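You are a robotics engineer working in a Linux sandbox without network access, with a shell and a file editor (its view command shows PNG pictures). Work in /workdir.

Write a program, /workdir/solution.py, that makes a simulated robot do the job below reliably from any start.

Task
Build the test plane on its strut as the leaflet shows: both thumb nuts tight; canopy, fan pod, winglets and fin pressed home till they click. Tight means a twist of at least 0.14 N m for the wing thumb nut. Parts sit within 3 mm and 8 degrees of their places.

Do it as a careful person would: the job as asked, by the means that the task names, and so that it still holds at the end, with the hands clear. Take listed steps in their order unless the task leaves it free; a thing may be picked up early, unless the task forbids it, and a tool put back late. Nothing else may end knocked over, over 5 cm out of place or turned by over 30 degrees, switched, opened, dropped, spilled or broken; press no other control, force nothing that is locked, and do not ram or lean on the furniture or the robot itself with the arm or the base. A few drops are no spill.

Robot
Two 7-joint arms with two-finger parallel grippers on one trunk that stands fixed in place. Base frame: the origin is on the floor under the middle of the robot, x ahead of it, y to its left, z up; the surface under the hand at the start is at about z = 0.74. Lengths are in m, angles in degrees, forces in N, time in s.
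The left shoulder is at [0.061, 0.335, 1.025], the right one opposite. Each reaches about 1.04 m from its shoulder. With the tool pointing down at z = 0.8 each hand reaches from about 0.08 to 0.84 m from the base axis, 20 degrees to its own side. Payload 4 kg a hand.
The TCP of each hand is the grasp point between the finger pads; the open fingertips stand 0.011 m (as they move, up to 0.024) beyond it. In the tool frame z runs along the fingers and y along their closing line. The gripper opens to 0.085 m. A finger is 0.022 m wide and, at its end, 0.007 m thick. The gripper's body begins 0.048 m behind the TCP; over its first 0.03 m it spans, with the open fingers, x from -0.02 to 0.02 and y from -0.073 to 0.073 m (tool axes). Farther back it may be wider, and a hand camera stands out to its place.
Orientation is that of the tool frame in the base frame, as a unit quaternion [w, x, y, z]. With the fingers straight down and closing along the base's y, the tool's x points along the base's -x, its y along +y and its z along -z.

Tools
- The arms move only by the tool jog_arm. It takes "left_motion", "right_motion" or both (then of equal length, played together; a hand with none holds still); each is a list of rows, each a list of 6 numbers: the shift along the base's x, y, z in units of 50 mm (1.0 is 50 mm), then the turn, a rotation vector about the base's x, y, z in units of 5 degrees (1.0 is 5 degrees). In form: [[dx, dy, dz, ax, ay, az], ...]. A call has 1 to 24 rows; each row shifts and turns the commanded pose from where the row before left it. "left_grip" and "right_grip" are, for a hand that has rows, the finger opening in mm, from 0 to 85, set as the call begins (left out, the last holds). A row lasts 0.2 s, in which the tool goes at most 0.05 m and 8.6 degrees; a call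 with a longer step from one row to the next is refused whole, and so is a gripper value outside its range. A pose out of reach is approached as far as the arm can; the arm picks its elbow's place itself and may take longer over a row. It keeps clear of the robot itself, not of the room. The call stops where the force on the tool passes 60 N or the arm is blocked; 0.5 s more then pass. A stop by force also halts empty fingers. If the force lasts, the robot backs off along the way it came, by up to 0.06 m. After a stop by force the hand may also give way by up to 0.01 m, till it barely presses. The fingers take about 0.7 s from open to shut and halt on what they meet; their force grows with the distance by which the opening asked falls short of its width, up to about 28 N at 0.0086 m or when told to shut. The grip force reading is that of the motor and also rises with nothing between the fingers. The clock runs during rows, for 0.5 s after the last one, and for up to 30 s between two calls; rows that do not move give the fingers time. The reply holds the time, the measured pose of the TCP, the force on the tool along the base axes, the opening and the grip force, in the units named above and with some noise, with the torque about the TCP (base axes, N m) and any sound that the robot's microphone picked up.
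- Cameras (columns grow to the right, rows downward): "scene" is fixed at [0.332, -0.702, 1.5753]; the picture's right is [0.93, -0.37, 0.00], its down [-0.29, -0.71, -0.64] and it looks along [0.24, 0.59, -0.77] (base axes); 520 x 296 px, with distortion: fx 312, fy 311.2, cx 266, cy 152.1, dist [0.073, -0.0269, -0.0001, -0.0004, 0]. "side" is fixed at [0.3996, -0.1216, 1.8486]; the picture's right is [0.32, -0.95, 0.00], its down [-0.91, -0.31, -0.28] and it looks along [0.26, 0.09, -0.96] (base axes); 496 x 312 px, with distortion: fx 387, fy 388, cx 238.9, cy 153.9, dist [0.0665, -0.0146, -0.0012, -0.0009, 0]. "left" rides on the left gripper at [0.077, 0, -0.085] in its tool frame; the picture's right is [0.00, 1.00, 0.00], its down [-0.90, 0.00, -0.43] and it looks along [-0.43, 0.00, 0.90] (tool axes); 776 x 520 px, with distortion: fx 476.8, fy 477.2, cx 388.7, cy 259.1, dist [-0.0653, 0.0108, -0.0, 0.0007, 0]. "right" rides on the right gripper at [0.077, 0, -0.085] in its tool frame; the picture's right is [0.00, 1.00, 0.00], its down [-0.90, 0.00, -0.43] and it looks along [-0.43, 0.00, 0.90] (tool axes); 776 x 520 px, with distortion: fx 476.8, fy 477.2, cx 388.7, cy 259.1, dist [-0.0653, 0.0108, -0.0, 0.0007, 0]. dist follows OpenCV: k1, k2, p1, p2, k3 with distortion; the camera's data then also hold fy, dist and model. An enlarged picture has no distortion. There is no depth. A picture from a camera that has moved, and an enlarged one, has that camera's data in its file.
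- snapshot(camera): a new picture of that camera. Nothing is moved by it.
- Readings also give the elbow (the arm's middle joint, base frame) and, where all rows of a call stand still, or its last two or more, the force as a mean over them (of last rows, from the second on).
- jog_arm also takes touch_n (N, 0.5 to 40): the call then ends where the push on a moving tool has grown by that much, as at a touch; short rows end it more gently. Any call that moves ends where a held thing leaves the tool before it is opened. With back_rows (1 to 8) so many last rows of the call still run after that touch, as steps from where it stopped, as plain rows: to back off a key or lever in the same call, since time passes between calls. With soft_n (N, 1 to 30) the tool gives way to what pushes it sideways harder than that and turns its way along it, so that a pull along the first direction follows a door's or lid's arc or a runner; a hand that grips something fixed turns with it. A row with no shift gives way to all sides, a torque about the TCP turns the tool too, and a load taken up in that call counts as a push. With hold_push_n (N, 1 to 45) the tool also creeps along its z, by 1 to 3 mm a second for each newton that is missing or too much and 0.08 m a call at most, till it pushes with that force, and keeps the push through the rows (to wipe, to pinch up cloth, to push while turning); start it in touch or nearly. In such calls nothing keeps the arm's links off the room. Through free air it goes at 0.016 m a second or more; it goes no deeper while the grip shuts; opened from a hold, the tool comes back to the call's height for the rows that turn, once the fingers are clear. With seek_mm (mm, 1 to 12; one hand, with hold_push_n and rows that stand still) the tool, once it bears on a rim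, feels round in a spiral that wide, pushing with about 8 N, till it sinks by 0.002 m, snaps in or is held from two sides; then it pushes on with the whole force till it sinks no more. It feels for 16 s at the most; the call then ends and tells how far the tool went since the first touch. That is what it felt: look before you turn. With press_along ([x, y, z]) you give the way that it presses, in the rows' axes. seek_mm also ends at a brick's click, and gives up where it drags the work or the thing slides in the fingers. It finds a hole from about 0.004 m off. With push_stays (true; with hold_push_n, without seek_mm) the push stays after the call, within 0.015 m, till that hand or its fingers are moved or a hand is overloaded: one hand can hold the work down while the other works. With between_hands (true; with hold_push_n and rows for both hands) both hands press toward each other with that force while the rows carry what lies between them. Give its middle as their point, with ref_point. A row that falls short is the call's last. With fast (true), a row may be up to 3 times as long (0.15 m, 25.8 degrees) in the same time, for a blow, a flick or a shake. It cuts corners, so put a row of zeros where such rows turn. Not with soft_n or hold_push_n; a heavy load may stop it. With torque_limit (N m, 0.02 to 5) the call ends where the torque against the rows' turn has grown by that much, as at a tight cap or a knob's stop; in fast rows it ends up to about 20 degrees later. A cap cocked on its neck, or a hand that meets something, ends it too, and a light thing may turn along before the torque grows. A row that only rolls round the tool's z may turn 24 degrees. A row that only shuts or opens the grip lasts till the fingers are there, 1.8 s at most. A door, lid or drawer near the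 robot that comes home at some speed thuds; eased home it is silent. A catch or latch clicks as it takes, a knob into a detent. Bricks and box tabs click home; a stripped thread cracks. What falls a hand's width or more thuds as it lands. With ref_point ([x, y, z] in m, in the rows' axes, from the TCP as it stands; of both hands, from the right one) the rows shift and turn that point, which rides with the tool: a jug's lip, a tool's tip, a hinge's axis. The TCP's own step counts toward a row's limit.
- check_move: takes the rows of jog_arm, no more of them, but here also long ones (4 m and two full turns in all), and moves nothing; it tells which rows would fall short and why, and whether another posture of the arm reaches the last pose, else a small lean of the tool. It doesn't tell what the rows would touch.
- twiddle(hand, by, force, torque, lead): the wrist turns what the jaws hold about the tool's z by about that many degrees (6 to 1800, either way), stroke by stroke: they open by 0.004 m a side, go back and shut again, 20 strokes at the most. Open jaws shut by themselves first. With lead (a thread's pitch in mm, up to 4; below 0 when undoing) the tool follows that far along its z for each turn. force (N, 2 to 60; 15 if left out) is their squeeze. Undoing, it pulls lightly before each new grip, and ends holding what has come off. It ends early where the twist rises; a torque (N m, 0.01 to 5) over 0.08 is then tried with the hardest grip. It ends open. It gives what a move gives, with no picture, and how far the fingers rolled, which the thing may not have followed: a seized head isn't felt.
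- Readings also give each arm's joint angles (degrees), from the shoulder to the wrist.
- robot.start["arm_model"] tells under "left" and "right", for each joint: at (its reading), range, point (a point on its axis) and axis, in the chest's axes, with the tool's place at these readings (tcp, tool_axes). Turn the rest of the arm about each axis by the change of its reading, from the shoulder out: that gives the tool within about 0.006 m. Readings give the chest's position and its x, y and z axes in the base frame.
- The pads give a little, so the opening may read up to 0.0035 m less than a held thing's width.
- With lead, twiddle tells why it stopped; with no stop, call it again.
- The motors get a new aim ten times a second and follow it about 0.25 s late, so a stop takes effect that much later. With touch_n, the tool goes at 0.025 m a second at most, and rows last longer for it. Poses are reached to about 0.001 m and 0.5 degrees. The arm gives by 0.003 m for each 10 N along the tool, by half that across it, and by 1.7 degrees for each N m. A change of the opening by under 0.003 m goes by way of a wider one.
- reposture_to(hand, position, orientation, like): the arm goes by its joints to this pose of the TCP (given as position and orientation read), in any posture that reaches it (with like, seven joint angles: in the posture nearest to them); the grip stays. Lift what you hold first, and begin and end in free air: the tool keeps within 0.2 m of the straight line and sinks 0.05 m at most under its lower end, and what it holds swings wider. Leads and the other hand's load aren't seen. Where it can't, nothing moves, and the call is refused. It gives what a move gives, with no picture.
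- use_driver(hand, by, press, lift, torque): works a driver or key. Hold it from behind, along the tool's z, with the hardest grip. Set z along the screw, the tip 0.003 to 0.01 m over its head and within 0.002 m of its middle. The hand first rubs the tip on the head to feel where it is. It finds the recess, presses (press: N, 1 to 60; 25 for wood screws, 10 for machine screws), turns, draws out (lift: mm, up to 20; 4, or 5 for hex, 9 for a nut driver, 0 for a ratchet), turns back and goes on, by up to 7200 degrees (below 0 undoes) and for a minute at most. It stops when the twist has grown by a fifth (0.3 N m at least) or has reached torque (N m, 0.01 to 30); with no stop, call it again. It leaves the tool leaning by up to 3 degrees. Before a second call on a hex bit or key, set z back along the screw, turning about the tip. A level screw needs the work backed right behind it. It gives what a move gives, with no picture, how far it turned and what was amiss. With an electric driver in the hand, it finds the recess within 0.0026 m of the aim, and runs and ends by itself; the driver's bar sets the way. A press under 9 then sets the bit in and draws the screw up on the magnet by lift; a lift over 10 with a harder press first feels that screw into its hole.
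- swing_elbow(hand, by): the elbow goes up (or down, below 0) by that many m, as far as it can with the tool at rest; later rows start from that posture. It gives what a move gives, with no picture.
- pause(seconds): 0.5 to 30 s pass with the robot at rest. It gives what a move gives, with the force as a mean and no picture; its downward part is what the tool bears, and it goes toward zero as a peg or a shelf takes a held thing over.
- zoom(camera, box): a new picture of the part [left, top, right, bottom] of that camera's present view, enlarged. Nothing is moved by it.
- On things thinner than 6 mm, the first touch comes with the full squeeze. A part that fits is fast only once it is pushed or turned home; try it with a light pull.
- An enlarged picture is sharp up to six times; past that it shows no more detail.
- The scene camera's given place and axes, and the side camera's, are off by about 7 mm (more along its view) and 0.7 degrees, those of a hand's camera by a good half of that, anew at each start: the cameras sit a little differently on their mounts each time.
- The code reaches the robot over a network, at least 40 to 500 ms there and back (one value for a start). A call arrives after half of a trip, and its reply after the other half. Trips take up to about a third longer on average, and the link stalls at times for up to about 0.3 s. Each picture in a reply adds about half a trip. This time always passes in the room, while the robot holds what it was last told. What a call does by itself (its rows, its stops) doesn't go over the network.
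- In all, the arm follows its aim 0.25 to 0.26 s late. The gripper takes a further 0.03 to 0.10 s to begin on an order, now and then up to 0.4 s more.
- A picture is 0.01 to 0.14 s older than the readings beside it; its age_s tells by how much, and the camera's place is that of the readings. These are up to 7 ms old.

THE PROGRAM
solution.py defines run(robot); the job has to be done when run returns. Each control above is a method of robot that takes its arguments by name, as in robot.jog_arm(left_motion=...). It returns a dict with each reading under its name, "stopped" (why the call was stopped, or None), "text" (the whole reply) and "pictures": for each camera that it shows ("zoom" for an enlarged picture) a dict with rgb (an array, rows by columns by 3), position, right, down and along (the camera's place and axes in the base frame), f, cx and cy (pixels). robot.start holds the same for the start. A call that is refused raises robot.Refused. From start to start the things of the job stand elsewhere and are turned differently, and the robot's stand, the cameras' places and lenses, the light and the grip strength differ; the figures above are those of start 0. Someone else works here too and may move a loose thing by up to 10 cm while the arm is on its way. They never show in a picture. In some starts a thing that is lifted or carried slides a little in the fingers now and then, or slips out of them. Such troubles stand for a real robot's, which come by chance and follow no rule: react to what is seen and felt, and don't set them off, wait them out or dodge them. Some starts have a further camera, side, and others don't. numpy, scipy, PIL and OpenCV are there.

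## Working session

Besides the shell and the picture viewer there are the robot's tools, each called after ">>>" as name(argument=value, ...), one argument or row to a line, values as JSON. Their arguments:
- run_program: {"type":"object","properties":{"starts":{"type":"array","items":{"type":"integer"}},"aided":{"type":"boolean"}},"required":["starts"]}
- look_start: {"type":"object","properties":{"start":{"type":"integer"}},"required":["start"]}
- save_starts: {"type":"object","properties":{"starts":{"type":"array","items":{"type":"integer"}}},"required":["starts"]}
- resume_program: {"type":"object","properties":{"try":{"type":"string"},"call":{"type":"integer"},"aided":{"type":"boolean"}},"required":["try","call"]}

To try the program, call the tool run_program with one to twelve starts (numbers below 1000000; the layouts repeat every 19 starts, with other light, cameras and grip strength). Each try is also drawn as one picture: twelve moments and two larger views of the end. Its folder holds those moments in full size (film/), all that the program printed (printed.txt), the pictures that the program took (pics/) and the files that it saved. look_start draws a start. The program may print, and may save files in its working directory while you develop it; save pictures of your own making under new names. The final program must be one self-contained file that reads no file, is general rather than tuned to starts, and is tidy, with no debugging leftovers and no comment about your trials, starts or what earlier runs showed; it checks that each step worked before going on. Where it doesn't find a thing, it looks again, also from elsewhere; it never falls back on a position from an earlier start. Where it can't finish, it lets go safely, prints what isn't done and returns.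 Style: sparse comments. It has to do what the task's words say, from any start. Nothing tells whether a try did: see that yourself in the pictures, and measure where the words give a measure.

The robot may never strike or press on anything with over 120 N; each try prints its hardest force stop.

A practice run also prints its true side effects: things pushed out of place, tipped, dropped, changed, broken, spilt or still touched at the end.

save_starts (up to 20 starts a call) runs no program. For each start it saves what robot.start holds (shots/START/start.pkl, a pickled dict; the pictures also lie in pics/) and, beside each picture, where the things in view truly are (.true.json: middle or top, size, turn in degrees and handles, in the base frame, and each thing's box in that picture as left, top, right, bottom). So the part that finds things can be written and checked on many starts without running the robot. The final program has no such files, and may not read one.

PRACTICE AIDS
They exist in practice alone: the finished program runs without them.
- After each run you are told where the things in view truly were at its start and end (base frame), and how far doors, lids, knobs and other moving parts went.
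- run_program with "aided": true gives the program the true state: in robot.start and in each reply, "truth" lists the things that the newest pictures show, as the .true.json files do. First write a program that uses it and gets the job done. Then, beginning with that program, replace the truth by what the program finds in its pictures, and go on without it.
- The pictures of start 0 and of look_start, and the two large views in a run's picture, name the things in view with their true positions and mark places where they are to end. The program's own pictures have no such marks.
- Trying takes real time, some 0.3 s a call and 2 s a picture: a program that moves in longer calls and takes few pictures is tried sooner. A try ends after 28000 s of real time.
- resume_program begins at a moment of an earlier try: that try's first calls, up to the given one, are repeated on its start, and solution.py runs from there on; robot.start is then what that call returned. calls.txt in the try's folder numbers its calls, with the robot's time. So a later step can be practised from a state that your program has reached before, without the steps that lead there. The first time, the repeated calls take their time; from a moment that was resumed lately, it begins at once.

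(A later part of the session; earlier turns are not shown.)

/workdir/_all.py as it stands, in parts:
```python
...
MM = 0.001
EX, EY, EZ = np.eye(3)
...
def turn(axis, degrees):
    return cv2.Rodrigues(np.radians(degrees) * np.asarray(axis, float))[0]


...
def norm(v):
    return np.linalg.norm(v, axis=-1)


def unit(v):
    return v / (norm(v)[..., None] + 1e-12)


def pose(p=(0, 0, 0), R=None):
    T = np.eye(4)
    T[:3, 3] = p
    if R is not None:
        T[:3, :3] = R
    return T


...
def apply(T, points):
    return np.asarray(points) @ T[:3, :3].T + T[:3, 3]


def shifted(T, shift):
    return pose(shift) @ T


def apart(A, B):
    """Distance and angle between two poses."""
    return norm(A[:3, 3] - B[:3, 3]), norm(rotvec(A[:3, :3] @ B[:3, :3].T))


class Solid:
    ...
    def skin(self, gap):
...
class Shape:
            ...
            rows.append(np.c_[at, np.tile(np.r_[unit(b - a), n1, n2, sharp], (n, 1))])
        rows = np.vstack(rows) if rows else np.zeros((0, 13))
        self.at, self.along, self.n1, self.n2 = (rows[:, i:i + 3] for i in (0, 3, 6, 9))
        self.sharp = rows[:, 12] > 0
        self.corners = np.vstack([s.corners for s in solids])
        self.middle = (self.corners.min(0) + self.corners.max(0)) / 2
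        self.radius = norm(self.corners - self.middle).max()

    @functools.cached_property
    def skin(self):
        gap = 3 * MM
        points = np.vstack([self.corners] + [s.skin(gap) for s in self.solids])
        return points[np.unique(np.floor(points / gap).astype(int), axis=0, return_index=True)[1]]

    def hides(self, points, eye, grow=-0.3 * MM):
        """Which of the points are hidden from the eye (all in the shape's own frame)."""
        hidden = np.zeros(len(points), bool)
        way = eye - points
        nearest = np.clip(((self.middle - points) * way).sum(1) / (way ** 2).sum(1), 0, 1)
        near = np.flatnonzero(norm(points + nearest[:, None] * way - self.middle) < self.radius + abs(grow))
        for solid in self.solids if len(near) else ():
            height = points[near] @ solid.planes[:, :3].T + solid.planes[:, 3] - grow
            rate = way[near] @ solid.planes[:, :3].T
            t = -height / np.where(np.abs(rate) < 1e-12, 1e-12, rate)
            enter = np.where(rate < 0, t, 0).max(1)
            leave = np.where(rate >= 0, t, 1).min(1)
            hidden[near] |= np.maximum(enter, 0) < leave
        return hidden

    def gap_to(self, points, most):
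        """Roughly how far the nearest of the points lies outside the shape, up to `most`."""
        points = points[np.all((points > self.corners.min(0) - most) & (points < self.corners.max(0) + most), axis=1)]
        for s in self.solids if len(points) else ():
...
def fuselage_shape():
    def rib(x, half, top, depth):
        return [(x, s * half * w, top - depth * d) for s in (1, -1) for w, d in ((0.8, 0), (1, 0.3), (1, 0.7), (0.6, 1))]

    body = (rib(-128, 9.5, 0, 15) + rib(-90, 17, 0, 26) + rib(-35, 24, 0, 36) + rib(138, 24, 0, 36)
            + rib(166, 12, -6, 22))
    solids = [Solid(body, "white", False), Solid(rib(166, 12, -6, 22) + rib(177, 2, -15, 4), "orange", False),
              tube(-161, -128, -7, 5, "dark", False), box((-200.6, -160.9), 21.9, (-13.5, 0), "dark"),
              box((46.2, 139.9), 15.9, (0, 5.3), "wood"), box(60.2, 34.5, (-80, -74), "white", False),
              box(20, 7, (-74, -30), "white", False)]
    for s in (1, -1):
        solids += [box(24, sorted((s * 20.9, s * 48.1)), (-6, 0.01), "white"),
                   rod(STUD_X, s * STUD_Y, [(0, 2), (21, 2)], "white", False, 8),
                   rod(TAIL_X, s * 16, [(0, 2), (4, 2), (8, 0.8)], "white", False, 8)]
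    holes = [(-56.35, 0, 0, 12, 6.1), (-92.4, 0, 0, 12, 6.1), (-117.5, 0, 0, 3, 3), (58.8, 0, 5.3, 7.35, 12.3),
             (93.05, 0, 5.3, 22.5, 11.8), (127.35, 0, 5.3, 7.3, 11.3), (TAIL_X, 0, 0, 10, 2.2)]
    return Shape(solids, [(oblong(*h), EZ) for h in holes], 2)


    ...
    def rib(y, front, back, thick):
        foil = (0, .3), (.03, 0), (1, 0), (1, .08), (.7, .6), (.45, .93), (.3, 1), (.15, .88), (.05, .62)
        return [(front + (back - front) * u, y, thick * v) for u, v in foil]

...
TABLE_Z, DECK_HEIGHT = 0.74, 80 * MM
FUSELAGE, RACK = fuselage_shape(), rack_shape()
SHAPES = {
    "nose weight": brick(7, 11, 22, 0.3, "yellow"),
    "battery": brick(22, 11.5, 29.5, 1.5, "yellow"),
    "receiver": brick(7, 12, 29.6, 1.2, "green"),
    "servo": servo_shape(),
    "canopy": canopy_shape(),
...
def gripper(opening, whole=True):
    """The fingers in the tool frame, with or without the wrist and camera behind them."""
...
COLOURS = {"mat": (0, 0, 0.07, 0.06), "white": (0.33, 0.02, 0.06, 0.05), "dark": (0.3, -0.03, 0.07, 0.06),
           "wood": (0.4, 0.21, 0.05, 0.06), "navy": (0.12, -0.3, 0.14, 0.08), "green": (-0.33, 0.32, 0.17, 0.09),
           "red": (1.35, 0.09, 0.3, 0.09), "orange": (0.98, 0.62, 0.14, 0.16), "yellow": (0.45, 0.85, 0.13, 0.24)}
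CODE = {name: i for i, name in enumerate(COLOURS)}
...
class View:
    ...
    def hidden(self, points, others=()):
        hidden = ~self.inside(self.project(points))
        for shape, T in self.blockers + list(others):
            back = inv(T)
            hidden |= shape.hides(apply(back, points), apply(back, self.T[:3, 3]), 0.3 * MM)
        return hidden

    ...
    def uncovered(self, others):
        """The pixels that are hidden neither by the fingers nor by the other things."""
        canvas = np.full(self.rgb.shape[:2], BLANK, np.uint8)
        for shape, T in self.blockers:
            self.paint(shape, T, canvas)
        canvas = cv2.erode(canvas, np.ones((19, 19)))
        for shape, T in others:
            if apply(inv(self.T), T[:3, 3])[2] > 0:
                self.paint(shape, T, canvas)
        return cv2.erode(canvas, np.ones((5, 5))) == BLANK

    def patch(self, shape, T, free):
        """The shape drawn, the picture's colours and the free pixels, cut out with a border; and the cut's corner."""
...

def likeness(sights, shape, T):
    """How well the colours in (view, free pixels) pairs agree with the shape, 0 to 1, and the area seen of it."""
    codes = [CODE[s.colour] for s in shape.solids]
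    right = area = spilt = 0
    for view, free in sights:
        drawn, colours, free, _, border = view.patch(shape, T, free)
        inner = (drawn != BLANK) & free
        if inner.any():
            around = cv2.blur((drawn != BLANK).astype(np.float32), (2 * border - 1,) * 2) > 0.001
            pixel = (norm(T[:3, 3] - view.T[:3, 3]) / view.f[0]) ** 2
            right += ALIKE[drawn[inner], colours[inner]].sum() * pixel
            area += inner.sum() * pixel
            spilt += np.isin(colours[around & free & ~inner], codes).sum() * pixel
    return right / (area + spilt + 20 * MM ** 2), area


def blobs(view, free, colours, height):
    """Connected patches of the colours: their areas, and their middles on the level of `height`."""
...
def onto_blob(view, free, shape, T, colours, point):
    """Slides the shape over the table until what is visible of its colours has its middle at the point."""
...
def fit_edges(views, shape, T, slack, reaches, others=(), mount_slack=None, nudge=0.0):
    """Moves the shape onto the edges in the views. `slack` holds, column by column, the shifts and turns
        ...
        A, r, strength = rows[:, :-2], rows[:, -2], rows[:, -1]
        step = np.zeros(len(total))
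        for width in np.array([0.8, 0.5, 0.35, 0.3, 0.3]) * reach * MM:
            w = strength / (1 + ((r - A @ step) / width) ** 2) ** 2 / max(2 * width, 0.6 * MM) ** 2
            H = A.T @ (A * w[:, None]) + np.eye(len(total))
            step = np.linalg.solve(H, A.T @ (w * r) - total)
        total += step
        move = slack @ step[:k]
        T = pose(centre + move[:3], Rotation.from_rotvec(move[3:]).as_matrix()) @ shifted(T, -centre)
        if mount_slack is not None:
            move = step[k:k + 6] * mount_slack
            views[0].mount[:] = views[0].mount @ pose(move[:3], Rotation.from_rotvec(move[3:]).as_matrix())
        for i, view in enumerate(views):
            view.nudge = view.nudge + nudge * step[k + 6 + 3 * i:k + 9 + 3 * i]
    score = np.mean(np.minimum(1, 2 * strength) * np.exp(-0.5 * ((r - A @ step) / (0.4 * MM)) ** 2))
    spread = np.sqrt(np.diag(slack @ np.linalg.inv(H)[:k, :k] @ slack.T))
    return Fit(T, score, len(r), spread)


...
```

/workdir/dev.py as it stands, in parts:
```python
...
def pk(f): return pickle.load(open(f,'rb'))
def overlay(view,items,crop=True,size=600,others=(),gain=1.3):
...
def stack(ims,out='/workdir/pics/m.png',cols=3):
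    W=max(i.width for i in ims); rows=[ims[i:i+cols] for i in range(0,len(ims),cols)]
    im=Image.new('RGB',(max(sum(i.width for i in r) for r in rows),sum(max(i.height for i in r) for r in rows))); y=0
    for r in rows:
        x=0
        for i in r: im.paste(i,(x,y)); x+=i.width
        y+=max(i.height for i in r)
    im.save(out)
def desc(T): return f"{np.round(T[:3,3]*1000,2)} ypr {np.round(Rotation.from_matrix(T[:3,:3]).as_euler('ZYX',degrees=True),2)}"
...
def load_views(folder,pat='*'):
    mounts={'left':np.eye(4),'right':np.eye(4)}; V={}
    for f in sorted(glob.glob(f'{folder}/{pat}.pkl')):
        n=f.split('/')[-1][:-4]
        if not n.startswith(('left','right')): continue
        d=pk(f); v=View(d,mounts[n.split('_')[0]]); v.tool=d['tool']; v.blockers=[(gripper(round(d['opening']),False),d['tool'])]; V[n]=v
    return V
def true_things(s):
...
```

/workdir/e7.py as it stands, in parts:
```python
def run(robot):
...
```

View /workdir/pics/m.png

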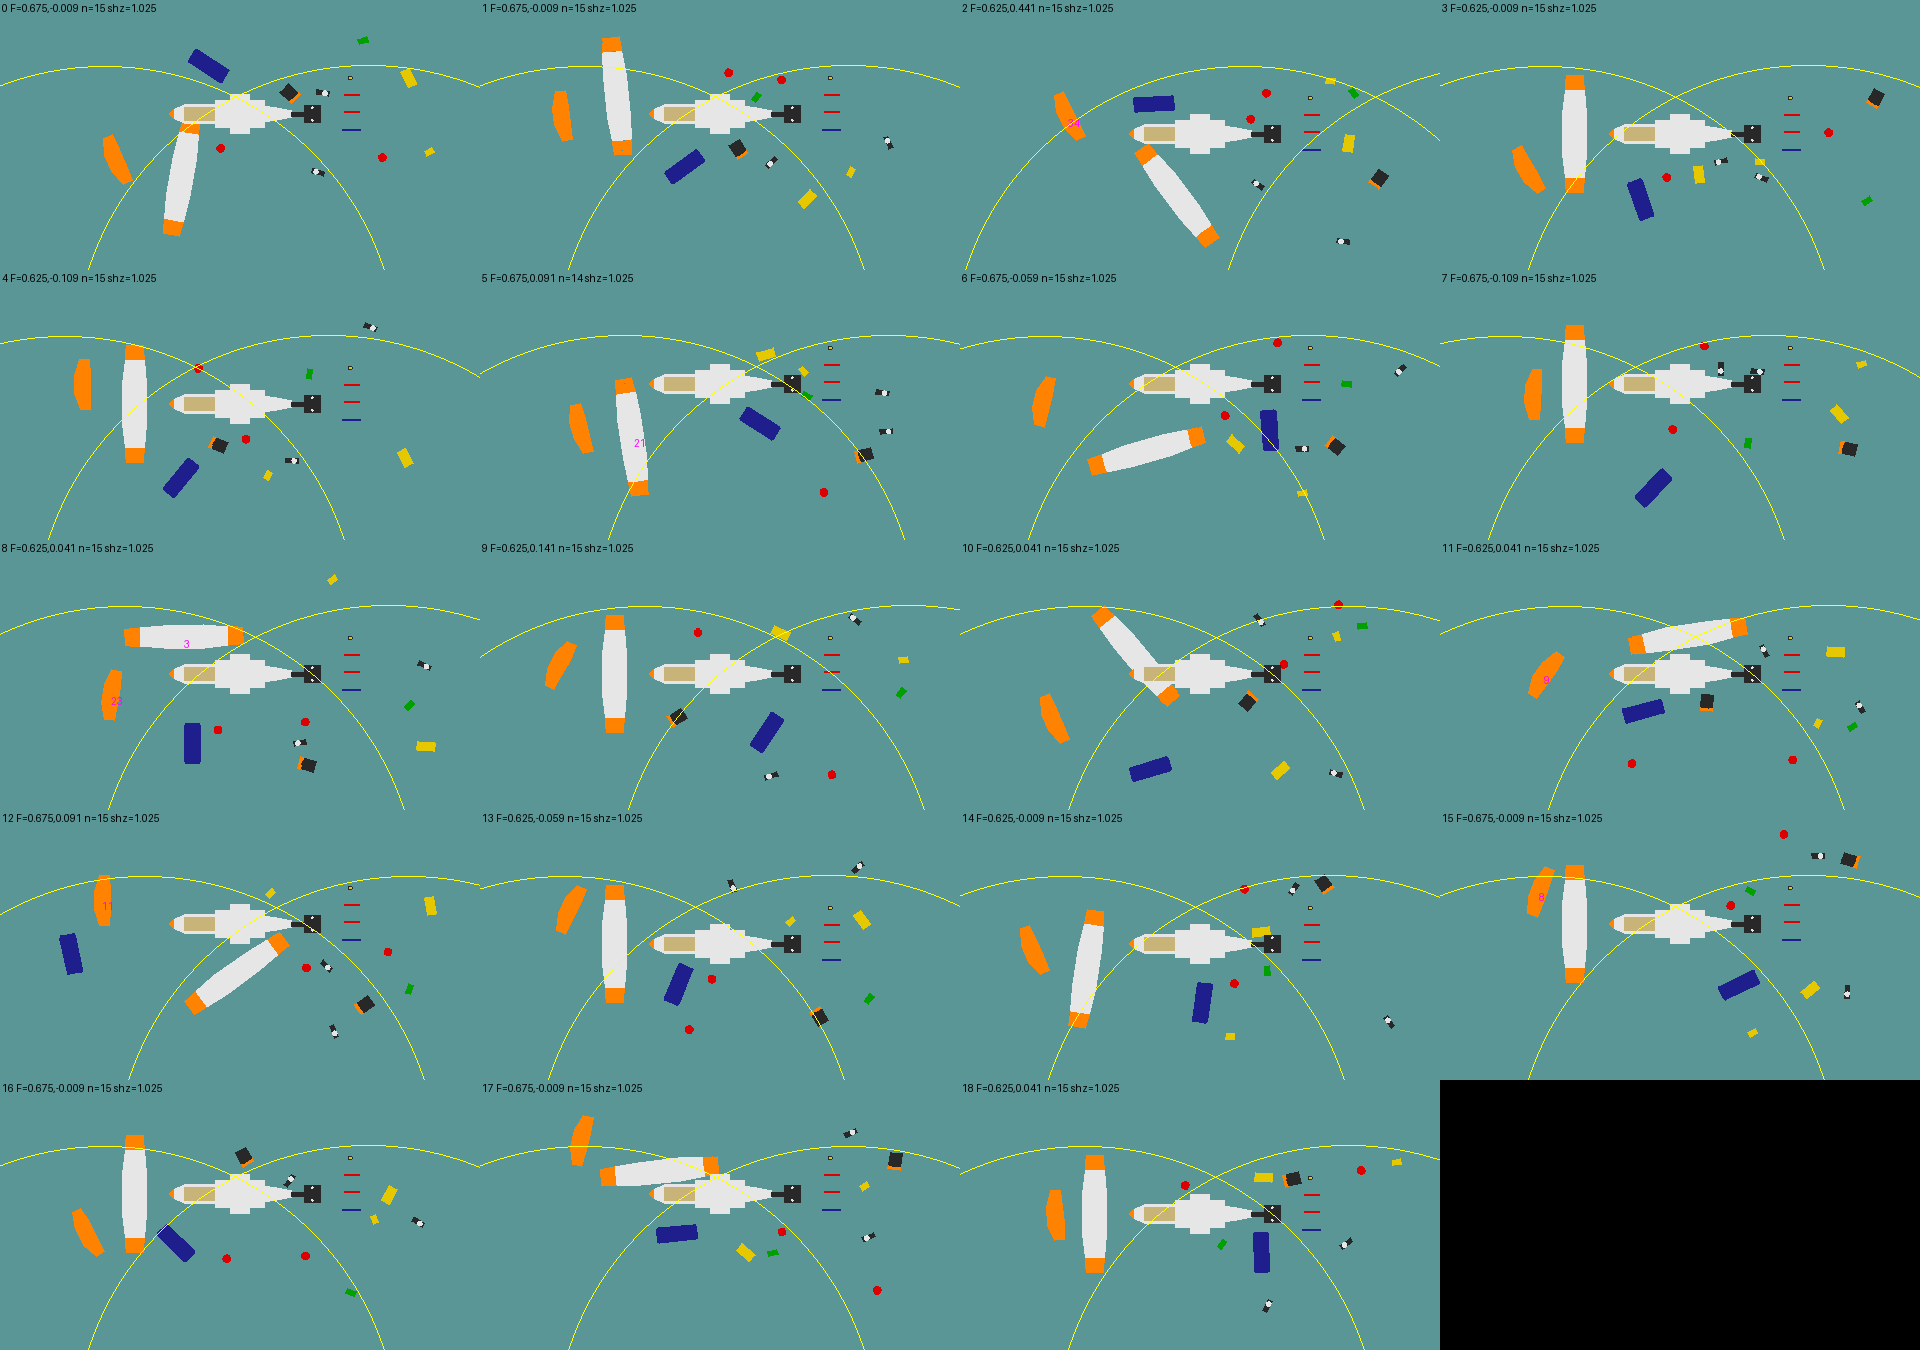

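```bash
cd /workdir && cat > h1.py <<'E'
from dev import *
for s in (2,5,8,12):
    V=load_views(f'runs/018_start{s}')
    parts,F=true_things(s)
    t=time.time()
    tops=[V['left_top0'],V['right_top0']]
    sights=[(v,v.uncovered([])) for v in tops]
    best=[]
    for v,free in sights:
        for area,p in blobs(v,free,['wood'],0.82):
            if 1000<area/MM**2<5000:
                for yaw in range(0,360,6):
                    R=turn(EZ,yaw); T=pose(p-R@[0.093,0,0],R)
                    best.append((likeness(sights,FUSELAGE,T),T,area))
    best.sort(key=lambda b:-b[0][0])
    print(s,len(best),[(np.round(b[0],3),round(b[2]/MM**2)) for b in best[:3]],desc(best[0][1]),time.time()-t)
    fit=fit_edges(tops,FUSELAGE,best[0][1],[1e-2,1e-2,1e-3,1e-5,1e-5,.05],[10,6,4,3,2],nudge=3e-3)
    print(desc(fit.T),fit.score,desc(F))
    for v in tops: v.nudge=np.zeros(3)
    out={}
    for side in('left','right'):
        vs=[v for n,v in V.items() if n.startswith(side)]
        f=fit_edges(vs,FUSELAGE,fit.T,[5e-3,5e-3,1e-3,1e-5,1e-5,.02],[8,6,4,3,2,1.5,1,1],mount_slack=np.array([4e-3]*3+[.008]*3))
        print(side,desc(f.T),round(f.score,2),desc(vs[0].mount),time.time()-t); out[side]=(f.T,vs[0].mount)
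    pickle.dump(out,open(f'runs/018_start{s}/cal.pk','wb'))
E
python3 h1.py
```

```text
2 60 [(array([0.738, 0.02 ]), 3962), (array([0.596, 0.016]), 3962), (array([0.544, 0.016]), 3962)] [624.92 439.2  820.  ] ypr [90.  0.  0.] 1.948366403579712
[625.   441.61 819.32] ypr [90.1  0.  -0. ] 0.5801080122899855 [625. 441. 820.] ypr [90.  0.  0.]
left [625.18 439.23 819.27] ypr [89.94  0.   -0.  ] 0.58 [ 1.96 -2.32 -4.83] ypr [ 0.09 -0.03 -0.33] 2.710240125656128
right [624.43 440.83 818.59] ypr [90.12 -0.   -0.  ] 0.68 [-0.89 -0.09  2.44] ypr [-0.19 -0.21  0.  ] 3.2996275424957275
5 60 [(array([0.891, 0.037]), 3193), (array([0.63 , 0.038]), 3193), (array([0.616, 0.037]), 3193)] [672.91  88.59 820.  ] ypr [90.  0.  0.] 0.8533198833465576
[673.51  87.97 819.65] ypr [90.06  0.   -0.  ] 0.5869349941431568 [675.  91. 820.] ypr [90.  0.  0.]
left [674.04  89.92 819.28] ypr [90.03 -0.    0.  ] 0.61 [-2.17 -1.11  0.64] ypr [0.01 0.08 0.08] 1.5709152221679688
right [675.1   90.85 817.91] ypr [90.07  0.   -0.  ] 0.66 [-3.19 -1.25  3.19] ypr [-0.12 -0.04  0.03] 2.163602352142334
8 60 [(array([0.758, 0.039]), 3236), (array([0.669, 0.039]), 3236), (array([0.588, 0.039]), 3236)] [629.98  42.04 820.  ] ypr [90.  0.  0.] 0.8353867530822754
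[630.97  38.01 819.5 ] ypr [90.53  0.   -0.  ] 0.4115274967216741 [625.  41. 820.] ypr [90.  0.  0.]
left [625.52  39.09 818.03] ypr [89.88  0.    0.  ] 0.63 [2.98 2.4  0.33] ypr [ 0.46 -0.08 -0.09] 1.5635876655578613
right [629.39  39.5  818.53] ypr [91.08  0.    0.  ] 0.31 [-0.97  3.98 -4.89] ypr [-0.94 -0.24  0.98] 2.1269021034240723
12 60 [(array([0.821, 0.037]), 3309), (array([0.656, 0.037]), 3309), (array([0.588, 0.037]), 3309)] [674.62  93.19 820.  ] ypr [90.  0.  0.] 0.4736154079437256
[676.91  91.96 820.3 ] ypr [89.98  0.   -0.  ] 0.6140182009620416 [675.  91. 820.] ypr [90.  0.  0.]
left [675.27  89.27 819.88] ypr [90.08  0.   -0.  ] 0.65 [ 3.08 -3.32  8.18] ypr [-0.18  0.29 -0.21] 1.3031716346740723
right [674.72  90.06 819.53] ypr [90.03  0.   -0.  ] 0.64 [-1.78  4.4   1.84] ypr [-0.08  0.09 -0.13] 1.9364280700683594
```

```bash
cd /workdir && cat > h2.py <<'E'
from dev import *
rng=np.random.default_rng(0)
MS=np.array([4e-3]*3+[.008]*3); SL=[5e-3,5e-3,3e-4,1e-5,1e-5,.02]
def A(vs,T): return fit_edges(vs,FUSELAGE,T,SL,[8,6,4,3,2,1.5,1,1],mount_slack=MS)
def B(vs,T): return fit_edges(vs,FUSELAGE,T,SL,[16,13,10,8,6,5,4,3,2,1.5,1,1],mount_slack=MS)
def C(vs,T):
    f=fit_edges(vs,FUSELAGE,T,SL,[14,10,8,6,4,3],mount_slack=MS,nudge=1e-3)
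    for v in vs: v.nudge=np.zeros(3)
    return fit_edges(vs,FUSELAGE,f.T,SL,[4,3,2,1.5,1,1],mount_slack=MS)
res={k:[] for k in 'ABC'}
for s in (2,5,8,12):
    V=load_views(f'runs/018_start{s}'); parts,F=true_things(s)
    for side in('left','right'):
        vs=[v for n,v in V.items() if n.startswith(side)]
        f=B(vs,F); M=vs[0].mount.copy(); print(s,side,desc(f.T),round(f.score,2),desc(M))
        for i in range(5):
            E=M@pose(rng.normal(0,3.5e-3,3),turn(rng.normal(0,1,3),0.3)); T0=shifted(F,np.r_[rng.normal(0,4e-3,2),0])
            for k,fn in zip('ABC',(A,B,C)):
                vs[0].mount[:]=E; res[k].append(fn(vs,T0).score>f.score-0.05)
for k in res: print(k,np.mean(res[k]))
E
time python3 h2.py
```

```text
2 left [625.15 439.22 819.71] ypr [89.94  0.   -0.  ] 0.58 [ 1.91 -1.99 -5.26] ypr [ 0.08 -0.03 -0.3 ]
2 right [623.78 439.94 819.86] ypr [90.11 -0.   -0.  ] 0.67 [-1.28  0.56  1.35] ypr [-0.2  -0.13 -0.  ]
5 left [674.01  89.91 819.86] ypr [90.05 -0.    0.  ] 0.61 [-2.2  -0.76  0.15] ypr [-0.02  0.09  0.11]
5 right [674.82  90.69 819.48] ypr [90. -0. -0.] 0.65 [-3.17 -0.51  1.72] ypr [-0.07 -0.04  0.04]
8 left [625.44  39.21 819.84] ypr [89.95  0.   -0.  ] 0.62 [ 2.83  4.18 -1.  ] ypr [ 0.4  -0.05  0.11]
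8 right [624.29  39.27 819.76] ypr [90.  0. -0.] 0.6 [-3.5  -2.92 -7.3 ] ypr [0.15 0.01 0.08]
12 left [675.27  89.26 819.95] ypr [90.08  0.    0.  ] 0.65 [ 3.07 -3.27  8.11] ypr [-0.18  0.29 -0.2 ]
12 right [674.66  90.02 819.86] ypr [90.02  0.   -0.  ] 0.64 [-1.8   4.55  1.55] ypr [-0.07  0.09 -0.13]
A 0.575
B 0.95
C 0.85
real	1m31.731s
user	2m53.103s
sys	0m2.550s
```

```bash
cd /workdir && cat > h3.py <<'E'
from dev import *
def area_of(shape): 
    return ConvexHull(shape.corners[:,:2]).volume
for k,s in SHAPES.items(): print(k,round(area_of(s)/MM**2),len(s.at),len(s.skin))
print(len(FUSELAGE.skin),len(gripper(40).skin))
ims=[]
for s,names in((2,['left_top0','right_cal2']),(8,['left_top0','right_top1']),(12,['right_top0','right_cal0'])):
    V=load_views(f'runs/018_start{s}'); cal=pk(f'runs/018_start{s}/cal.pk')
    PAL=np.array([(60,130,130),(240,240,240),(30,30,30),(190,160,100),(40,40,200),(0,220,0),(230,0,0),(255,140,0),(255,255,0)],np.uint8)
    for n in names:
        v=V[n]; v.mount[:]=cal[n.split('_')[0]][1]
        free=v.uncovered([(FUSELAGE,cal['left'][0])])
        im=PAL[v.colours]; im[~free]=im[~free]//2+np.array([60,0,60],np.uint8)
        ims.append(Image.fromarray(im).resize((620,416)))
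stack(ims)
E
OMP_NUM_THREADS=1 python3 h3.py
```

```text
nose weight 308 336 254
battery 1010 488 631
receiver 335 412 339
servo 378 556 242
canopy 3834 886 1488
tailplane 4383 472 1092
wing 15596 2750 4170
thumb nut 301 260 156
winglet 148 352 216
fan pod 1252 1012 892
aerial 74 1240 188
fin 176 502 473
10078 20741
```

View /workdir/pics/m.png

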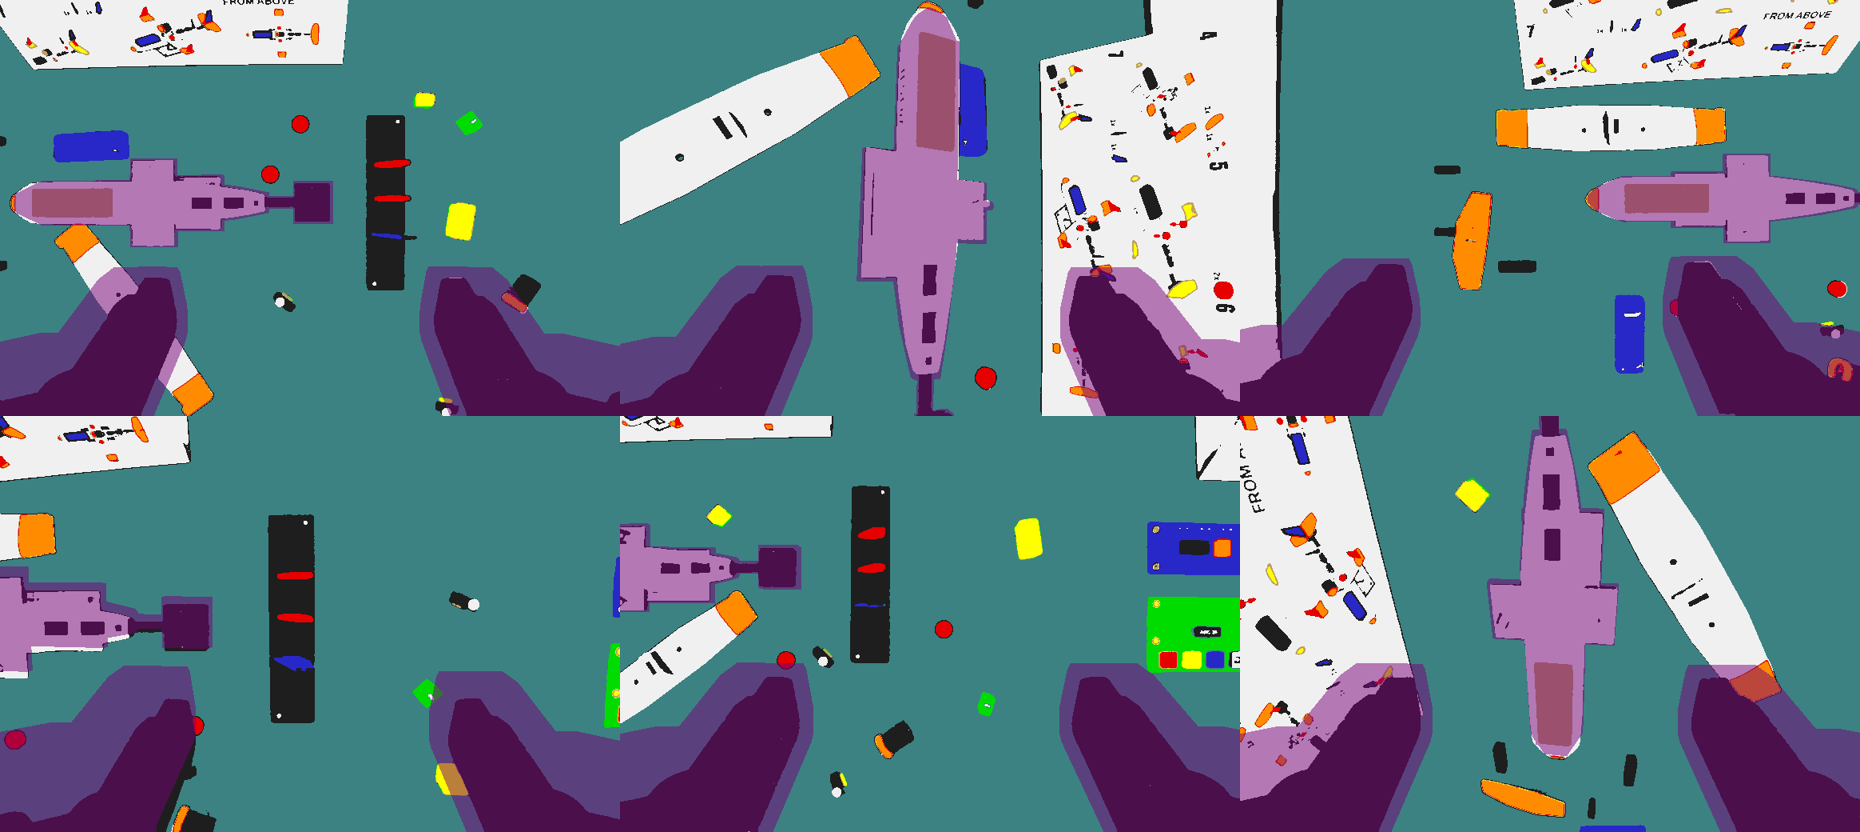

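```bash
cd /workdir && python3 - <<'E'
import re
p='src/a_geometry.py'; s=open(p).read()
s=s.replace('''    def hides(self, points, eye''','''    @functools.cached_property
    def rests(self):
        """The directions that point up when it lies on a table, the steadiest first."""
        centre = np.average([s.corners.mean(0) for s in self.solids], 0, [s.hull.volume for s in self.solids])
        hull, found = ConvexHull(self.corners), {}
        for face, plane in zip(hull.points[hull.simplices], hull.equations):
            sides = np.cross(np.roll(face, 1, 0) - face, centre - face) @ plane[:3]
            if sides.min() > -1e-9 or sides.max() < 1e-9:
                found[tuple(plane[:3].round(2))] = -plane[:3] @ centre - plane[3], -plane[:3]
        return [up for _, up in sorted(found.values(), key=lambda rest: rest[0])[:8]]

    def resting(self, up, yaw, point, level):
        """The pose in which it lies on that level with its middle over the point."""
        R = turn(EZ, yaw) @ swing(up, EZ)
        return pose(np.r_[(point - R @ self.middle)[:2], level - (self.corners @ up).min()], R)

    def hides(self, points, eye''')
s=s.replace('''def pose(p=(0, 0, 0), R=None):''','''def angle(a, b):
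    return np.degrees(np.arctan2(norm(np.cross(a, b)), a @ b))


def swing(a, b):
    """The least turn that takes direction a to b."""
    axis = np.cross(a, b)
    return turn(unit(axis if norm(axis) > 1e-9 else np.cross(a, EY + 0.01)), angle(a, b))


def heading(v):
    return np.degrees(np.arctan2(v[1], v[0]))


def pose(p=(0, 0, 0), R=None):''')
s=s.replace('''def apart(A, B):''','''def turned(T, R, centre):
    return pose(centre, R) @ shifted(T, -centre)


def apart(A, B):''')
open(p,'w').write(s)
p='src/b_shapes.py'; s=open(p).read()
s=s.replace("+ rib(166, 12, -6, 22))\n","+ rib(154, 20.5, -2, 31) + rib(166, 12, -6, 22))\n")
open(p,'w').write(s)
p='src/c_vision.py'; s=open(p).read()
s=s.replace("np.ones((19, 19))","np.ones((7, 7))")
s=s.replace("T = pose(centre + move[:3], Rotation.from_rotvec(move[3:]).as_matrix()) @ shifted(T, -centre)","T = shifted(turned(T, turn(move[3:], np.degrees(1)), centre), move[:3])")
s=s.replace("pose(move[:3], Rotation.from_rotvec(move[3:]).as_matrix())\n        for","pose(move[:3], turn(move[3:], np.degrees(1)))\n        for")
s=s.replace('''def likeness(sights, shape, T):
    """How well the colours in (view, free pixels) pairs agree with the shape, 0 to 1, and the area seen of it."""
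    codes = [CODE[s.colour] for s in shape.solids]
''','''def likeness(sights, shape, T, on_mat=True):
    """How well the colours in (view, free pixels) pairs agree with the shape, 0 to 1, and the area seen of it."""
    odd = np.full(len(COLOURS), 0.5 * on_mat)
    odd[[CODE[s.colour] for s in shape.solids]], odd[CODE["mat"]] = on_mat, 0
''')
s=s.replace("spilt += np.isin(colours[around & free & ~inner], codes).sum() * pixel","spilt += odd[colours[around & free & ~inner]].sum() * pixel")
open(p,'w').write(s)
E
cat > src/e_scene.py <<'E'


# ------------------------------------------------------------------- scene

ON_TABLE = np.array([5e-3, 5e-3, 2e-4, 1e-5, 1e-5, 0.15])
ANY_WAY = np.array([5e-3, 5e-3, 8e-3, 0.2, 0.2, 0.1])
PROPPED = {"wing", "tailplane"}
TWO_ENDED = {"servo", "canopy", "wing", "tailplane", "fan pod"}
RACK_SLOTS = [("fin", 0, 4.8), ("winglet", -44.5, 11), ("winglet", -88, 11), ("aerial", -130, 8)]
KIT_RADIUS = 0.62


class Part:
    """`T` is None while it is lost or in a hand; `views` are those that show it where it is."""

    def __init__(self, kind):
        self.kind, self.shape = kind, SHAPES[kind]
        self.T, self.views, self.mounted, self.racked = None, [], False, False

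    @property
    def centre(self):
        return apply(self.T, self.shape.middle)


def shown_share(view, shape, T, others):
    points = apply(T, shape.skin[::len(shape.skin) // 40 + 1])
    return 1 - view.hidden(points, others).mean()


def best_views(views, shape, T, others, most=4):
    merits = [shown_share(v, shape, T, others) ** 2 * np.sqrt(v.f[0] / norm(T[:3, 3] - v.T[:3, 3])) for v in views]
    return [views[i] for i in np.argsort(merits)[::-1][:most] if merits[i] > 2]


def sweep(view, free, shape, colours, point, up, level):
    """Poses on one face that agree with a patch of colour, the best first."""
    guesses = [onto_blob(view, free, shape, shape.resting(up, yaw, point, level), colours, point)
               for yaw in np.arange(0, 360, 6 if shape.radius > 0.1 else 15)]
    return sorted(((likeness([(view, free)], shape, T)[0], T) for T in guesses), key=lambda g: -g[0])


def find_fuselage(views):
    sights = [(view, view.uncovered([])) for view in views]
    level = TABLE_Z + DECK_HEIGHT
    guesses = [pose(point - turn(EZ, yaw) @ [0.093, 0, 0], turn(EZ, yaw)) for view, free in sights
               for area, point in blobs(view, free, ["wood"], level) if 2e-3 < area < 5e-3 for yaw in range(0, 360, 6)]
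    scores = [likeness(sights, FUSELAGE, T, False)[0] for T in guesses]
    return guesses[np.argmax(scores)] if max(scores, default=0) > 0.55 else None


def calibrate(views, T):
    """Fits the fuselage and the mount of the camera that took the views."""
    mount, best = views[0].mount, None
    for shift in [0 * EX] + [s * 6 * MM * axis for axis in (EX, EY, EZ) for s in (1, -1)]:
        mount[:] = pose(shift)
        fit = fit_edges(views, FUSELAGE, T, [5e-3, 5e-3, 3e-4, 1e-5, 1e-5, 0.02],
                        [16, 13, 10, 8, 6, 5, 4, 3, 2, 1.5, 1, 1], mount_slack=np.repeat([4e-3, 8e-3], 3))
        if best is None or fit.score > best[0].score:
            best = fit, mount.copy()
        if fit.score > 0.53:
            break
    mount[:] = best[1]
    return best[0]


class Scene:
    """What is known of the fuselage, the rack, the parts and the mat around them."""
    CELL = 4 * MM
    GRID = np.stack(np.meshgrid(np.arange(0.1, 1.25, CELL), np.arange(-1.1, 1.25, CELL), [TABLE_Z], indexing="ij"), -1)[:, :, 0]

    def __init__(self, plane):
        self.plane, self.rack = plane, None
        kinds = ["wing", "tailplane", "canopy", "battery", "fan pod", "servo", "servo", "receiver", "nose weight",
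                 "thumb nut", "thumb nut"] + [kind for kind, _, _ in RACK_SLOTS]
        self.parts = [Part(kind) for kind in kinds]
        self.traces = []

    def things(self, but=()):
        fixed = [(FUSELAGE, self.plane)] + [(RACK, self.rack)] * (self.rack is not None)
        return fixed + [(p.shape, p.T) for p in self.parts if p.T is not None and p not in but]

    def settle(self, part, T, views):
        part.T, part.views = T, list(views)
        self.traces.append((part.shape, T))

    def find_rack(self, views):
        others = self.things()
        for view in views:
            free = view.uncovered(others)
            for area, point in blobs(view, free, ["dark", "red", "navy"], TABLE_Z + 17 * MM):
                if not 0.009 < area < 0.022 or norm(point - self.plane[:3, 3]) > KIT_RADIUS:
                    continue
                score, T = sweep(view, free, RACK, ["dark"], point, EZ, TABLE_Z)[0]
                seen = best_views(views, RACK, T, others)
                fit = fit_edges(seen, RACK, T, ON_TABLE, [10, 6, 4, 2, 1.5], others)
                if score > 0.5 and fit.score > 0.35:
                    sights = [(v, v.uncovered(others)) for v in seen]
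                    self.rack = max(fit.T, turned(fit.T, turn(EZ, 180), apply(fit.T, RACK.middle)), key=lambda T: sum(
                        likeness(sights, SHAPES[kind], T @ pose([0, y * MM, z * MM]), False)[0] for kind, y, z in RACK_SLOTS))
                    for part, (_, y, z) in zip(self.parts[-len(RACK_SLOTS):], RACK_SLOTS):
                        self.settle(part, self.rack @ pose([0, y * MM, z * MM]), views)
                        part.racked = True
                    return

    def refine(self, part, T, views, reaches, loose=False):
        """The best edge fit from the pose and from its half turn."""
        others = self.things([part])
        slack = ANY_WAY if loose or part.kind in PROPPED else ON_TABLE
        fit = fit_edges(views, part.shape, T, slack, reaches, others)
        if part.kind in TWO_ENDED:
            other = turned(fit.T, turn(fit.T[:3, 2], 180), apply(fit.T, part.shape.middle))
            fit = max(fit, fit_edges(views, part.shape, other, slack, reaches, others), key=lambda f: f.score)
        return fit

    def recognise(self, part, views, fallen=False):
        """Looks for the part among the patches of colour that nothing else accounts for."""
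        shape, others = part.shape, self.things([part])
        colours = {s.colour for s in shape.solids}
        free = {view: view.uncovered(others) for view in views}
        ups = shape.rests if fallen else [EZ]
        size = shape.solids[0].hull.area / 4 if len(shape.solids) == 1 else ConvexHull(shape.corners).area / 4
        seeds = [(abs(np.log(area / size)), view, point) for view in views
                 for area, point in blobs(view, free[view], colours, TABLE_Z + 12 * MM)
                 if 0.25 < area / size < 2.5 and norm(point - self.plane[:3, 3]) < KIT_RADIUS]
        best, tried = (0, None), []
        for _, view, point in sorted(seeds, key=lambda seed: seed[0]):
            if sum(norm(point - p) < 0.02 for p in tried) > 1:
                continue
            tried.append(point)
            guesses = sorted((sweep(view, free[view], shape, colours, point, up, TABLE_Z)[0] for up in ups),
                             key=lambda g: -g[0])
            for score, T in guesses[:3]:
                if score < 0.4:
                    break
                seen = best_views(views, shape, T, others)
                reaches = [12, 9, 6, 4, 3, 2, 1.5, 1] if part.kind in PROPPED else [4, 3, 2, 1.5, 1]
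                fit = self.refine(part, T, seen, reaches)
                alike = likeness([(v, free[v]) for v in seen], shape, fit.T)[0]
                if DEBUG: print('   ', part.kind, round(score, 2), len(seen), round(fit.score, 2), round(alike, 2), desc(fit.T))
                if alike > 0.6 and alike + fit.score > best[0]:
                    best = alike + fit.score, fit.T
        if best[0] > 1.0:
            self.settle(part, best[1], views)
E
cat > h4.py <<'E'
from dev import *
import _all
_all.DEBUG=len(sys.argv)>2; _all.desc=desc
for s in map(int,sys.argv[1].split(',')):
    V=load_views(f'runs/018_start{s}'); parts,F=true_things(s); t=time.time()
    T=find_fuselage([V['left_top0'],V['right_top0']])
    fits=[calibrate([v for n,v in V.items() if n.startswith(side)],T) for side in('left','right')]
    sc=Scene(fits[0].T); views=list(V.values())
    sc.find_rack(views); print(s,'rack',sc.rack is not None and desc(sc.rack),round(time.time()-t,1))
    for p in sc.parts:
        t=time.time()
        if p.T is None: sc.recognise(p,views)
        if p.T is None: print(' ',p.kind,'MISSING'); continue
        c=[(norm(apply(T,p.shape.middle)-p.centre),T,tl) for n,T,tl in parts if n==p.kind]; _,T,tl=min(c,key=lambda x:x[0])
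        print(' ',p.kind,np.round((p.centre-apply(T,p.shape.middle))*1000,1),'yaw',round((heading(p.T[:3,0])-heading(T[:3,0])+180)%360-180,1),'tilt',round(angle(p.T[:3,2],EZ),1),tl,round(time.time()-t,1))
E
export OMP_NUM_THREADS=1; python3 h4.py 2 d
```

```text
2 rack [584.59 164.56 740.61] ypr [90.18  0.   -0.  ] 46.2
    wing 0.8 4 0.1 0.55 [892.69 568.65 734.79] ypr [144.56   3.83   0.17]
    wing 0.75 4 0.22 0.68 [497.14 523.87 740.7 ] ypr [128.38   3.61  -0.78]
    wing 0.67 4 0.09 0.52 [889.05 648.94 743.6 ] ypr [-24.83  -1.24   1.69]
    wing 0.68 4 0.19 0.55 [839.88 496.54 733.68] ypr [ 1.93 17.5   0.78]
    wing 0.88 4 0.54 0.94 [473.03 494.11 740.39] ypr [-5.291e+01  2.000e-02 -9.000e-02]
    wing 0.86 4 0.24 0.76 [487.03 515.72 741.93] ypr [1.2837e+02 1.5500e+00 6.0000e-02]
    wing 0.8 4 0.14 0.62 [853.91 315.08 732.75] ypr [-168.43   14.98   -6.99]
    wing 0.72 4 0.2 0.62 [514.52 539.61 738.21] ypr [131.19   3.54   1.75]
    wing 0.93 4 0.56 0.95 [472.28 494.87 739.68] ypr [-52.62  -0.11  -0.18]
    wing 0.91 4 0.48 0.94 [473.05 494.17 740.27] ypr [-52.8   -0.18  -0.3 ]
    wing 0.64 4 0.18 0.62 [839.2  363.95 732.88] ypr [-2.39 19.81 -2.49]
    wing 0.46 4 0.1 0.56 [512.12 540.29 739.68] ypr [113.61  18.61  -8.43]
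    wing 0.41 4 0.03 0.23 [402.47 522.17 729.36] ypr [-8.21 -2.29 -4.94]
    wing 0.65 4 0.54 0.94 [473.03 494.11 740.39] ypr [-5.29e+01  3.00e-02 -1.00e-01]
  wing [-1.2  0.1 -1. ] yaw 0.4 tilt 0.2 0 33.0
    tailplane 0.68 4 0.38 0.8 [666.59 783.27 746.31] ypr [115.42 -35.79  -1.22]
    tailplane 0.84 4 0.38 0.9 [665.48 770.84 752.21] ypr [116.16 -34.73   0.7 ]
    tailplane 0.91 4 0.21 0.68 [652.6  764.   746.55] ypr [116.63 -15.23   2.07]
  tailplane [-0.9 -2.3  1.1] yaw 0.2 tilt 34.7 34 2.4
    canopy 0.87 4 0.58 0.91 [700.59 555.1  739.82] ypr [92.3  0.  -0. ]
    canopy 0.92 4 0.58 0.91 [700.59 555.1  739.82] ypr [92.31  0.   -0.  ]
  canopy [ 0.6 -0.9 -1.4] yaw -0.7 tilt 0.0 0 1.4
    battery 0.91 4 0.24 0.87 [600.78  66.7  740.02] ypr [167.68  -0.     0.  ]
    battery 0.88 4 0.36 0.9 [600.57  68.59 740.18] ypr [171.53  -0.     0.  ]
    battery 0.46 3 0.07 0.09 [1126.58  510.89  740.  ] ypr [23.77 -0.    0.  ]
  battery [-0.4 -0.4 -0.1] yaw 0.5 tilt 0.0 0 1.6
    fan pod 0.8 2 0.56 0.79 [511.49  -7.49 740.05] ypr [145.52   0.     0.  ]
    fan pod 0.41 4 0.09 0.3 [701.7  676.98 740.01] ypr [67.54  0.    0.  ]
    fan pod 0.42 4 0.1 0.12 [707.5  706.56 740.03] ypr [-123.22   -0.     -0.  ]
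    fan pod 0.42 3 0.08 0.13 [544.65 704.78 739.99] ypr [-61.16   0.    -0.  ]
    fan pod 0.65 1 0.39 0.68 [215.18 466.64 739.99] ypr [179.98  -0.    -0.  ]
    fan pod 0.48 4 0.1 0.02 [971.25 501.89 740.03] ypr [-152.47    0.      0.  ]
    fan pod 0.62 4 0.11 0.01 [931.19 429.83 739.97] ypr [176.49   0.    -0.  ]
  fan pod [-1.  -1.2  0.3] yaw 1.5 tilt 0.0 0 4.6
    servo 0.72 3 0.24 0.66 [540.55 692.55 740.02] ypr [86.57  0.    0.  ]
    servo 0.56 4 0.31 0.34 [494.44 291.05 740.37] ypr [-128.    0.   -0.]
    servo 0.74 4 0.17 0.62 [706.29 693.04 739.96] ypr [100.88   0.    -0.  ]
    servo 0.56 3 0.2 0.6 [540.27 703.52 740.  ] ypr [-91.62  -0.    -0.  ]
    servo 0.6 4 0.17 0.58 [707.72 709.09 739.91] ypr [93.12 -0.    0.  ]
    servo 0.47 4 0.24 0.32 [491.85 291.95 740.05] ypr [-141.88    0.      0.  ]
    servo 0.65 1 0.28 0.51 [349.14  79.35 740.  ] ypr [-115.03    0.     -0.  ]
    servo 0.54 4 0.26 0.52 [584.35 789.44 740.03] ypr [-89.31  -0.     0.  ]
    servo 0.6 4 0.25 0.57 [584.33 792.52 739.93] ypr [-89.41  -0.    -0.  ]
    servo 0.66 3 0.24 0.64 [540.51 692.58 740.03] ypr [-92.54  -0.    -0.  ]
    servo 0.65 1 0.41 0.47 [665.12 793.56 740.  ] ypr [96.  0. -0.]
    servo 0.74 4 0.15 0.44 [712.39 692.2  739.94] ypr [73.89  0.   -0.  ]
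    servo 0.45 4 0.04 0.0 [660.66 606.35 740.01] ypr [-150.04    0.      0.  ]
    servo 0.72 4 0.2 0.6 [708.29 692.68 740.05] ypr [-91.48  -0.     0.  ]
  servo MISSING
    servo 0.72 3 0.24 0.66 [540.55 692.55 740.02] ypr [86.57  0.    0.  ]
    servo 0.56 4 0.31 0.34 [494.44 291.05 740.37] ypr [-128.    0.   -0.]
    servo 0.74 4 0.17 0.62 [706.29 693.04 739.96] ypr [100.88   0.    -0.  ]
    servo 0.56 3 0.2 0.6 [540.27 703.52 740.  ] ypr [-91.62  -0.    -0.  ]
    servo 0.6 4 0.17 0.58 [707.72 709.09 739.91] ypr [93.12 -0.    0.  ]
    servo 0.47 4 0.24 0.32 [491.85 291.95 740.05] ypr [-141.88    0.      0.  ]
    servo 0.65 1 0.28 0.51 [349.14  79.35 740.  ] ypr [-115.03    0.     -0.  ]
    servo 0.54 4 0.26 0.52 [584.35 789.44 740.03] ypr [-89.31  -0.     0.  ]
    servo 0.6 4 0.25 0.57 [584.33 792.52 739.93] ypr [-89.41  -0.    -0.  ]
    servo 0.66 3 0.24 0.64 [540.51 692.58 740.03] ypr [-92.54  -0.    -0.  ]
    servo 0.65 1 0.41 0.47 [665.12 793.56 740.  ] ypr [96.  0. -0.]
    servo 0.74 4 0.15 0.44 [712.39 692.2  739.94] ypr [73.89  0.   -0.  ]
    servo 0.45 4 0.04 0.0 [660.66 606.35 740.01] ypr [-150.04    0.      0.  ]
    servo 0.72 4 0.2 0.6 [708.29 692.68 740.05] ypr [-91.48  -0.     0.  ]
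  servo MISSING
    receiver 0.82 3 0.53 0.84 [726.65  56.73 740.13] ypr [130.04  -0.    -0.  ]
    receiver 0.84 3 0.53 0.84 [726.63  56.75 740.12] ypr [130.38  -0.     0.  ]
  receiver [-0.4 -0.3 -0.1] yaw -178.6 tilt 0.0 0 0.6
    nose weight 0.53 3 0.1 0.16 [1117.61  505.98  739.98] ypr [106.73  -0.    -0.  ]
    nose weight 0.66 4 0.38 0.68 [756.96 115.06 739.95] ypr [-4.48 -0.    0.  ]
    nose weight 0.71 4 0.38 0.68 [756.98 115.08 739.95] ypr [-4.35 -0.    0.  ]
    nose weight 0.51 2 0.19 0.32 [1084.77  355.07  740.01] ypr [121.21   0.    -0.  ]
  nose weight [-0.   0.1 -0.1] yaw -179.5 tilt 0.0 0 1.3
    thumb nut 0.7 4 0.45 0.83 [661.8  313.2  739.97] ypr [-1.01  0.    0.  ]
    thumb nut 0.81 4 0.45 0.83 [661.81 313.2  739.97] ypr [-0.9 -0.   0. ]
    thumb nut 0.83 4 0.49 0.84 [727.29 273.57 739.99] ypr [ 0.44 -0.    0.  ]
    thumb nut 0.84 4 0.49 0.84 [727.3  273.58 739.99] ypr [45.44 -0.   -0.  ]
  thumb nut [ 0.3 -1.4 -0.2] yaw 37.4 tilt 0.0 0 2.1
    thumb nut 0.7 4 0.45 0.83 [661.8  313.2  739.97] ypr [-1.01  0.    0.  ]
    thumb nut 0.81 4 0.45 0.83 [661.81 313.2  739.97] ypr [-0.9 -0.   0. ]
  thumb nut [-0.2 -0.8 -0.2] yaw 22.0 tilt 0.0 0 2.6
  fin [-0.4 -0.4  0.7] yaw 0.2 tilt 0.0 0 0.0
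  winglet [-0.9  0.2  0.7] yaw 0.2 tilt 0.0 0 0.0
  winglet [-0.4  0.3  0.7] yaw 0.2 tilt 0.0 0 0.0
  aerial [-0.4 -0.   0.6] yaw 0.2 tilt 0.0 0 0.0
```

```bash
cd /workdir && cat > h5.py <<'E'
from dev import *
import cProfile,pstats
PAL=np.array([(60,130,130),(240,240,240),(30,30,30),(190,160,100),(40,40,200),(0,220,0),(230,0,0),(255,140,0),(255,255,0)],np.uint8)
ims=[]
for s in (2,12):
    V=load_views(f'runs/018_start{s}'); parts,F=true_things(s)
    T=find_fuselage([V['left_top0'],V['right_top0']])
    fits=[calibrate([v for n,v in V.items() if n.startswith(side)],T) for side in('left','right')]
    for n,T,_ in parts:
        if n!='servo': continue
        for v in best_views(list(V.values()),SHAPES[n],T,[(FUSELAGE,F)],3):
            ims.append(overlay(v,[(SHAPES[n],T)],size=220,gain=1.8))
            drawn,col,free,low,b=v.patch(SHAPES[n],T,v.uncovered([]))
            ims.append(Image.fromarray(PAL[col]).resize((200,200),0))
stack(ims,cols=8)
sc=Scene(fits[0].T); views=list(V.values())
import _all; _all.DEBUG=False
cProfile.run('sc.find_rack(views); sc.recognise(sc.parts[0],views)','/tmp/p'); pstats.Stats('/tmp/p').sort_stats('cumtime').print_stats(14)
E
export OMP_NUM_THREADS=1; python3 h5.py | tail -22 | cut -c1-150
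```

```text
         2887447 function calls (2875916 primitive calls) in 28.305 seconds

   Ordered by: cumulative time
   List reduced from 244 to 14 due to restriction <14>

   ncalls  tottime  percall  cumtime  percall filename:lineno(function)
        1    0.002    0.002   28.305   28.305 {built-in method builtins.exec}
        1    0.000    0.000   28.304   28.304 <string>:1(<module>)
        1    0.002    0.002   22.522   22.522 /workdir/_all.py:849(recognise)
       27    0.692    0.026   15.346    0.568 /workdir/_all.py:522(fit_edges)
       13    0.001    0.000   15.134    1.164 /workdir/_all.py:839(refine)
      772    1.558    0.002   13.569    0.018 /workdir/_all.py:483(find_edges)
     7192    5.391    0.001    9.017    0.001 /workdir/_all.py:171(hides)
      940    0.069    0.000    7.523    0.008 /workdir/_all.py:382(hidden)
       16    0.006    0.000    6.905    0.432 /workdir/_all.py:769(sweep)
14680/3149    0.045    0.000    6.777    0.002 {built-in method builtins.sorted}
       30    0.001    0.000    6.645    0.222 /workdir/_all.py:864(<genexpr>)
        1    0.000    0.000    5.782    5.782 /workdir/_all.py:820(find_rack)
```

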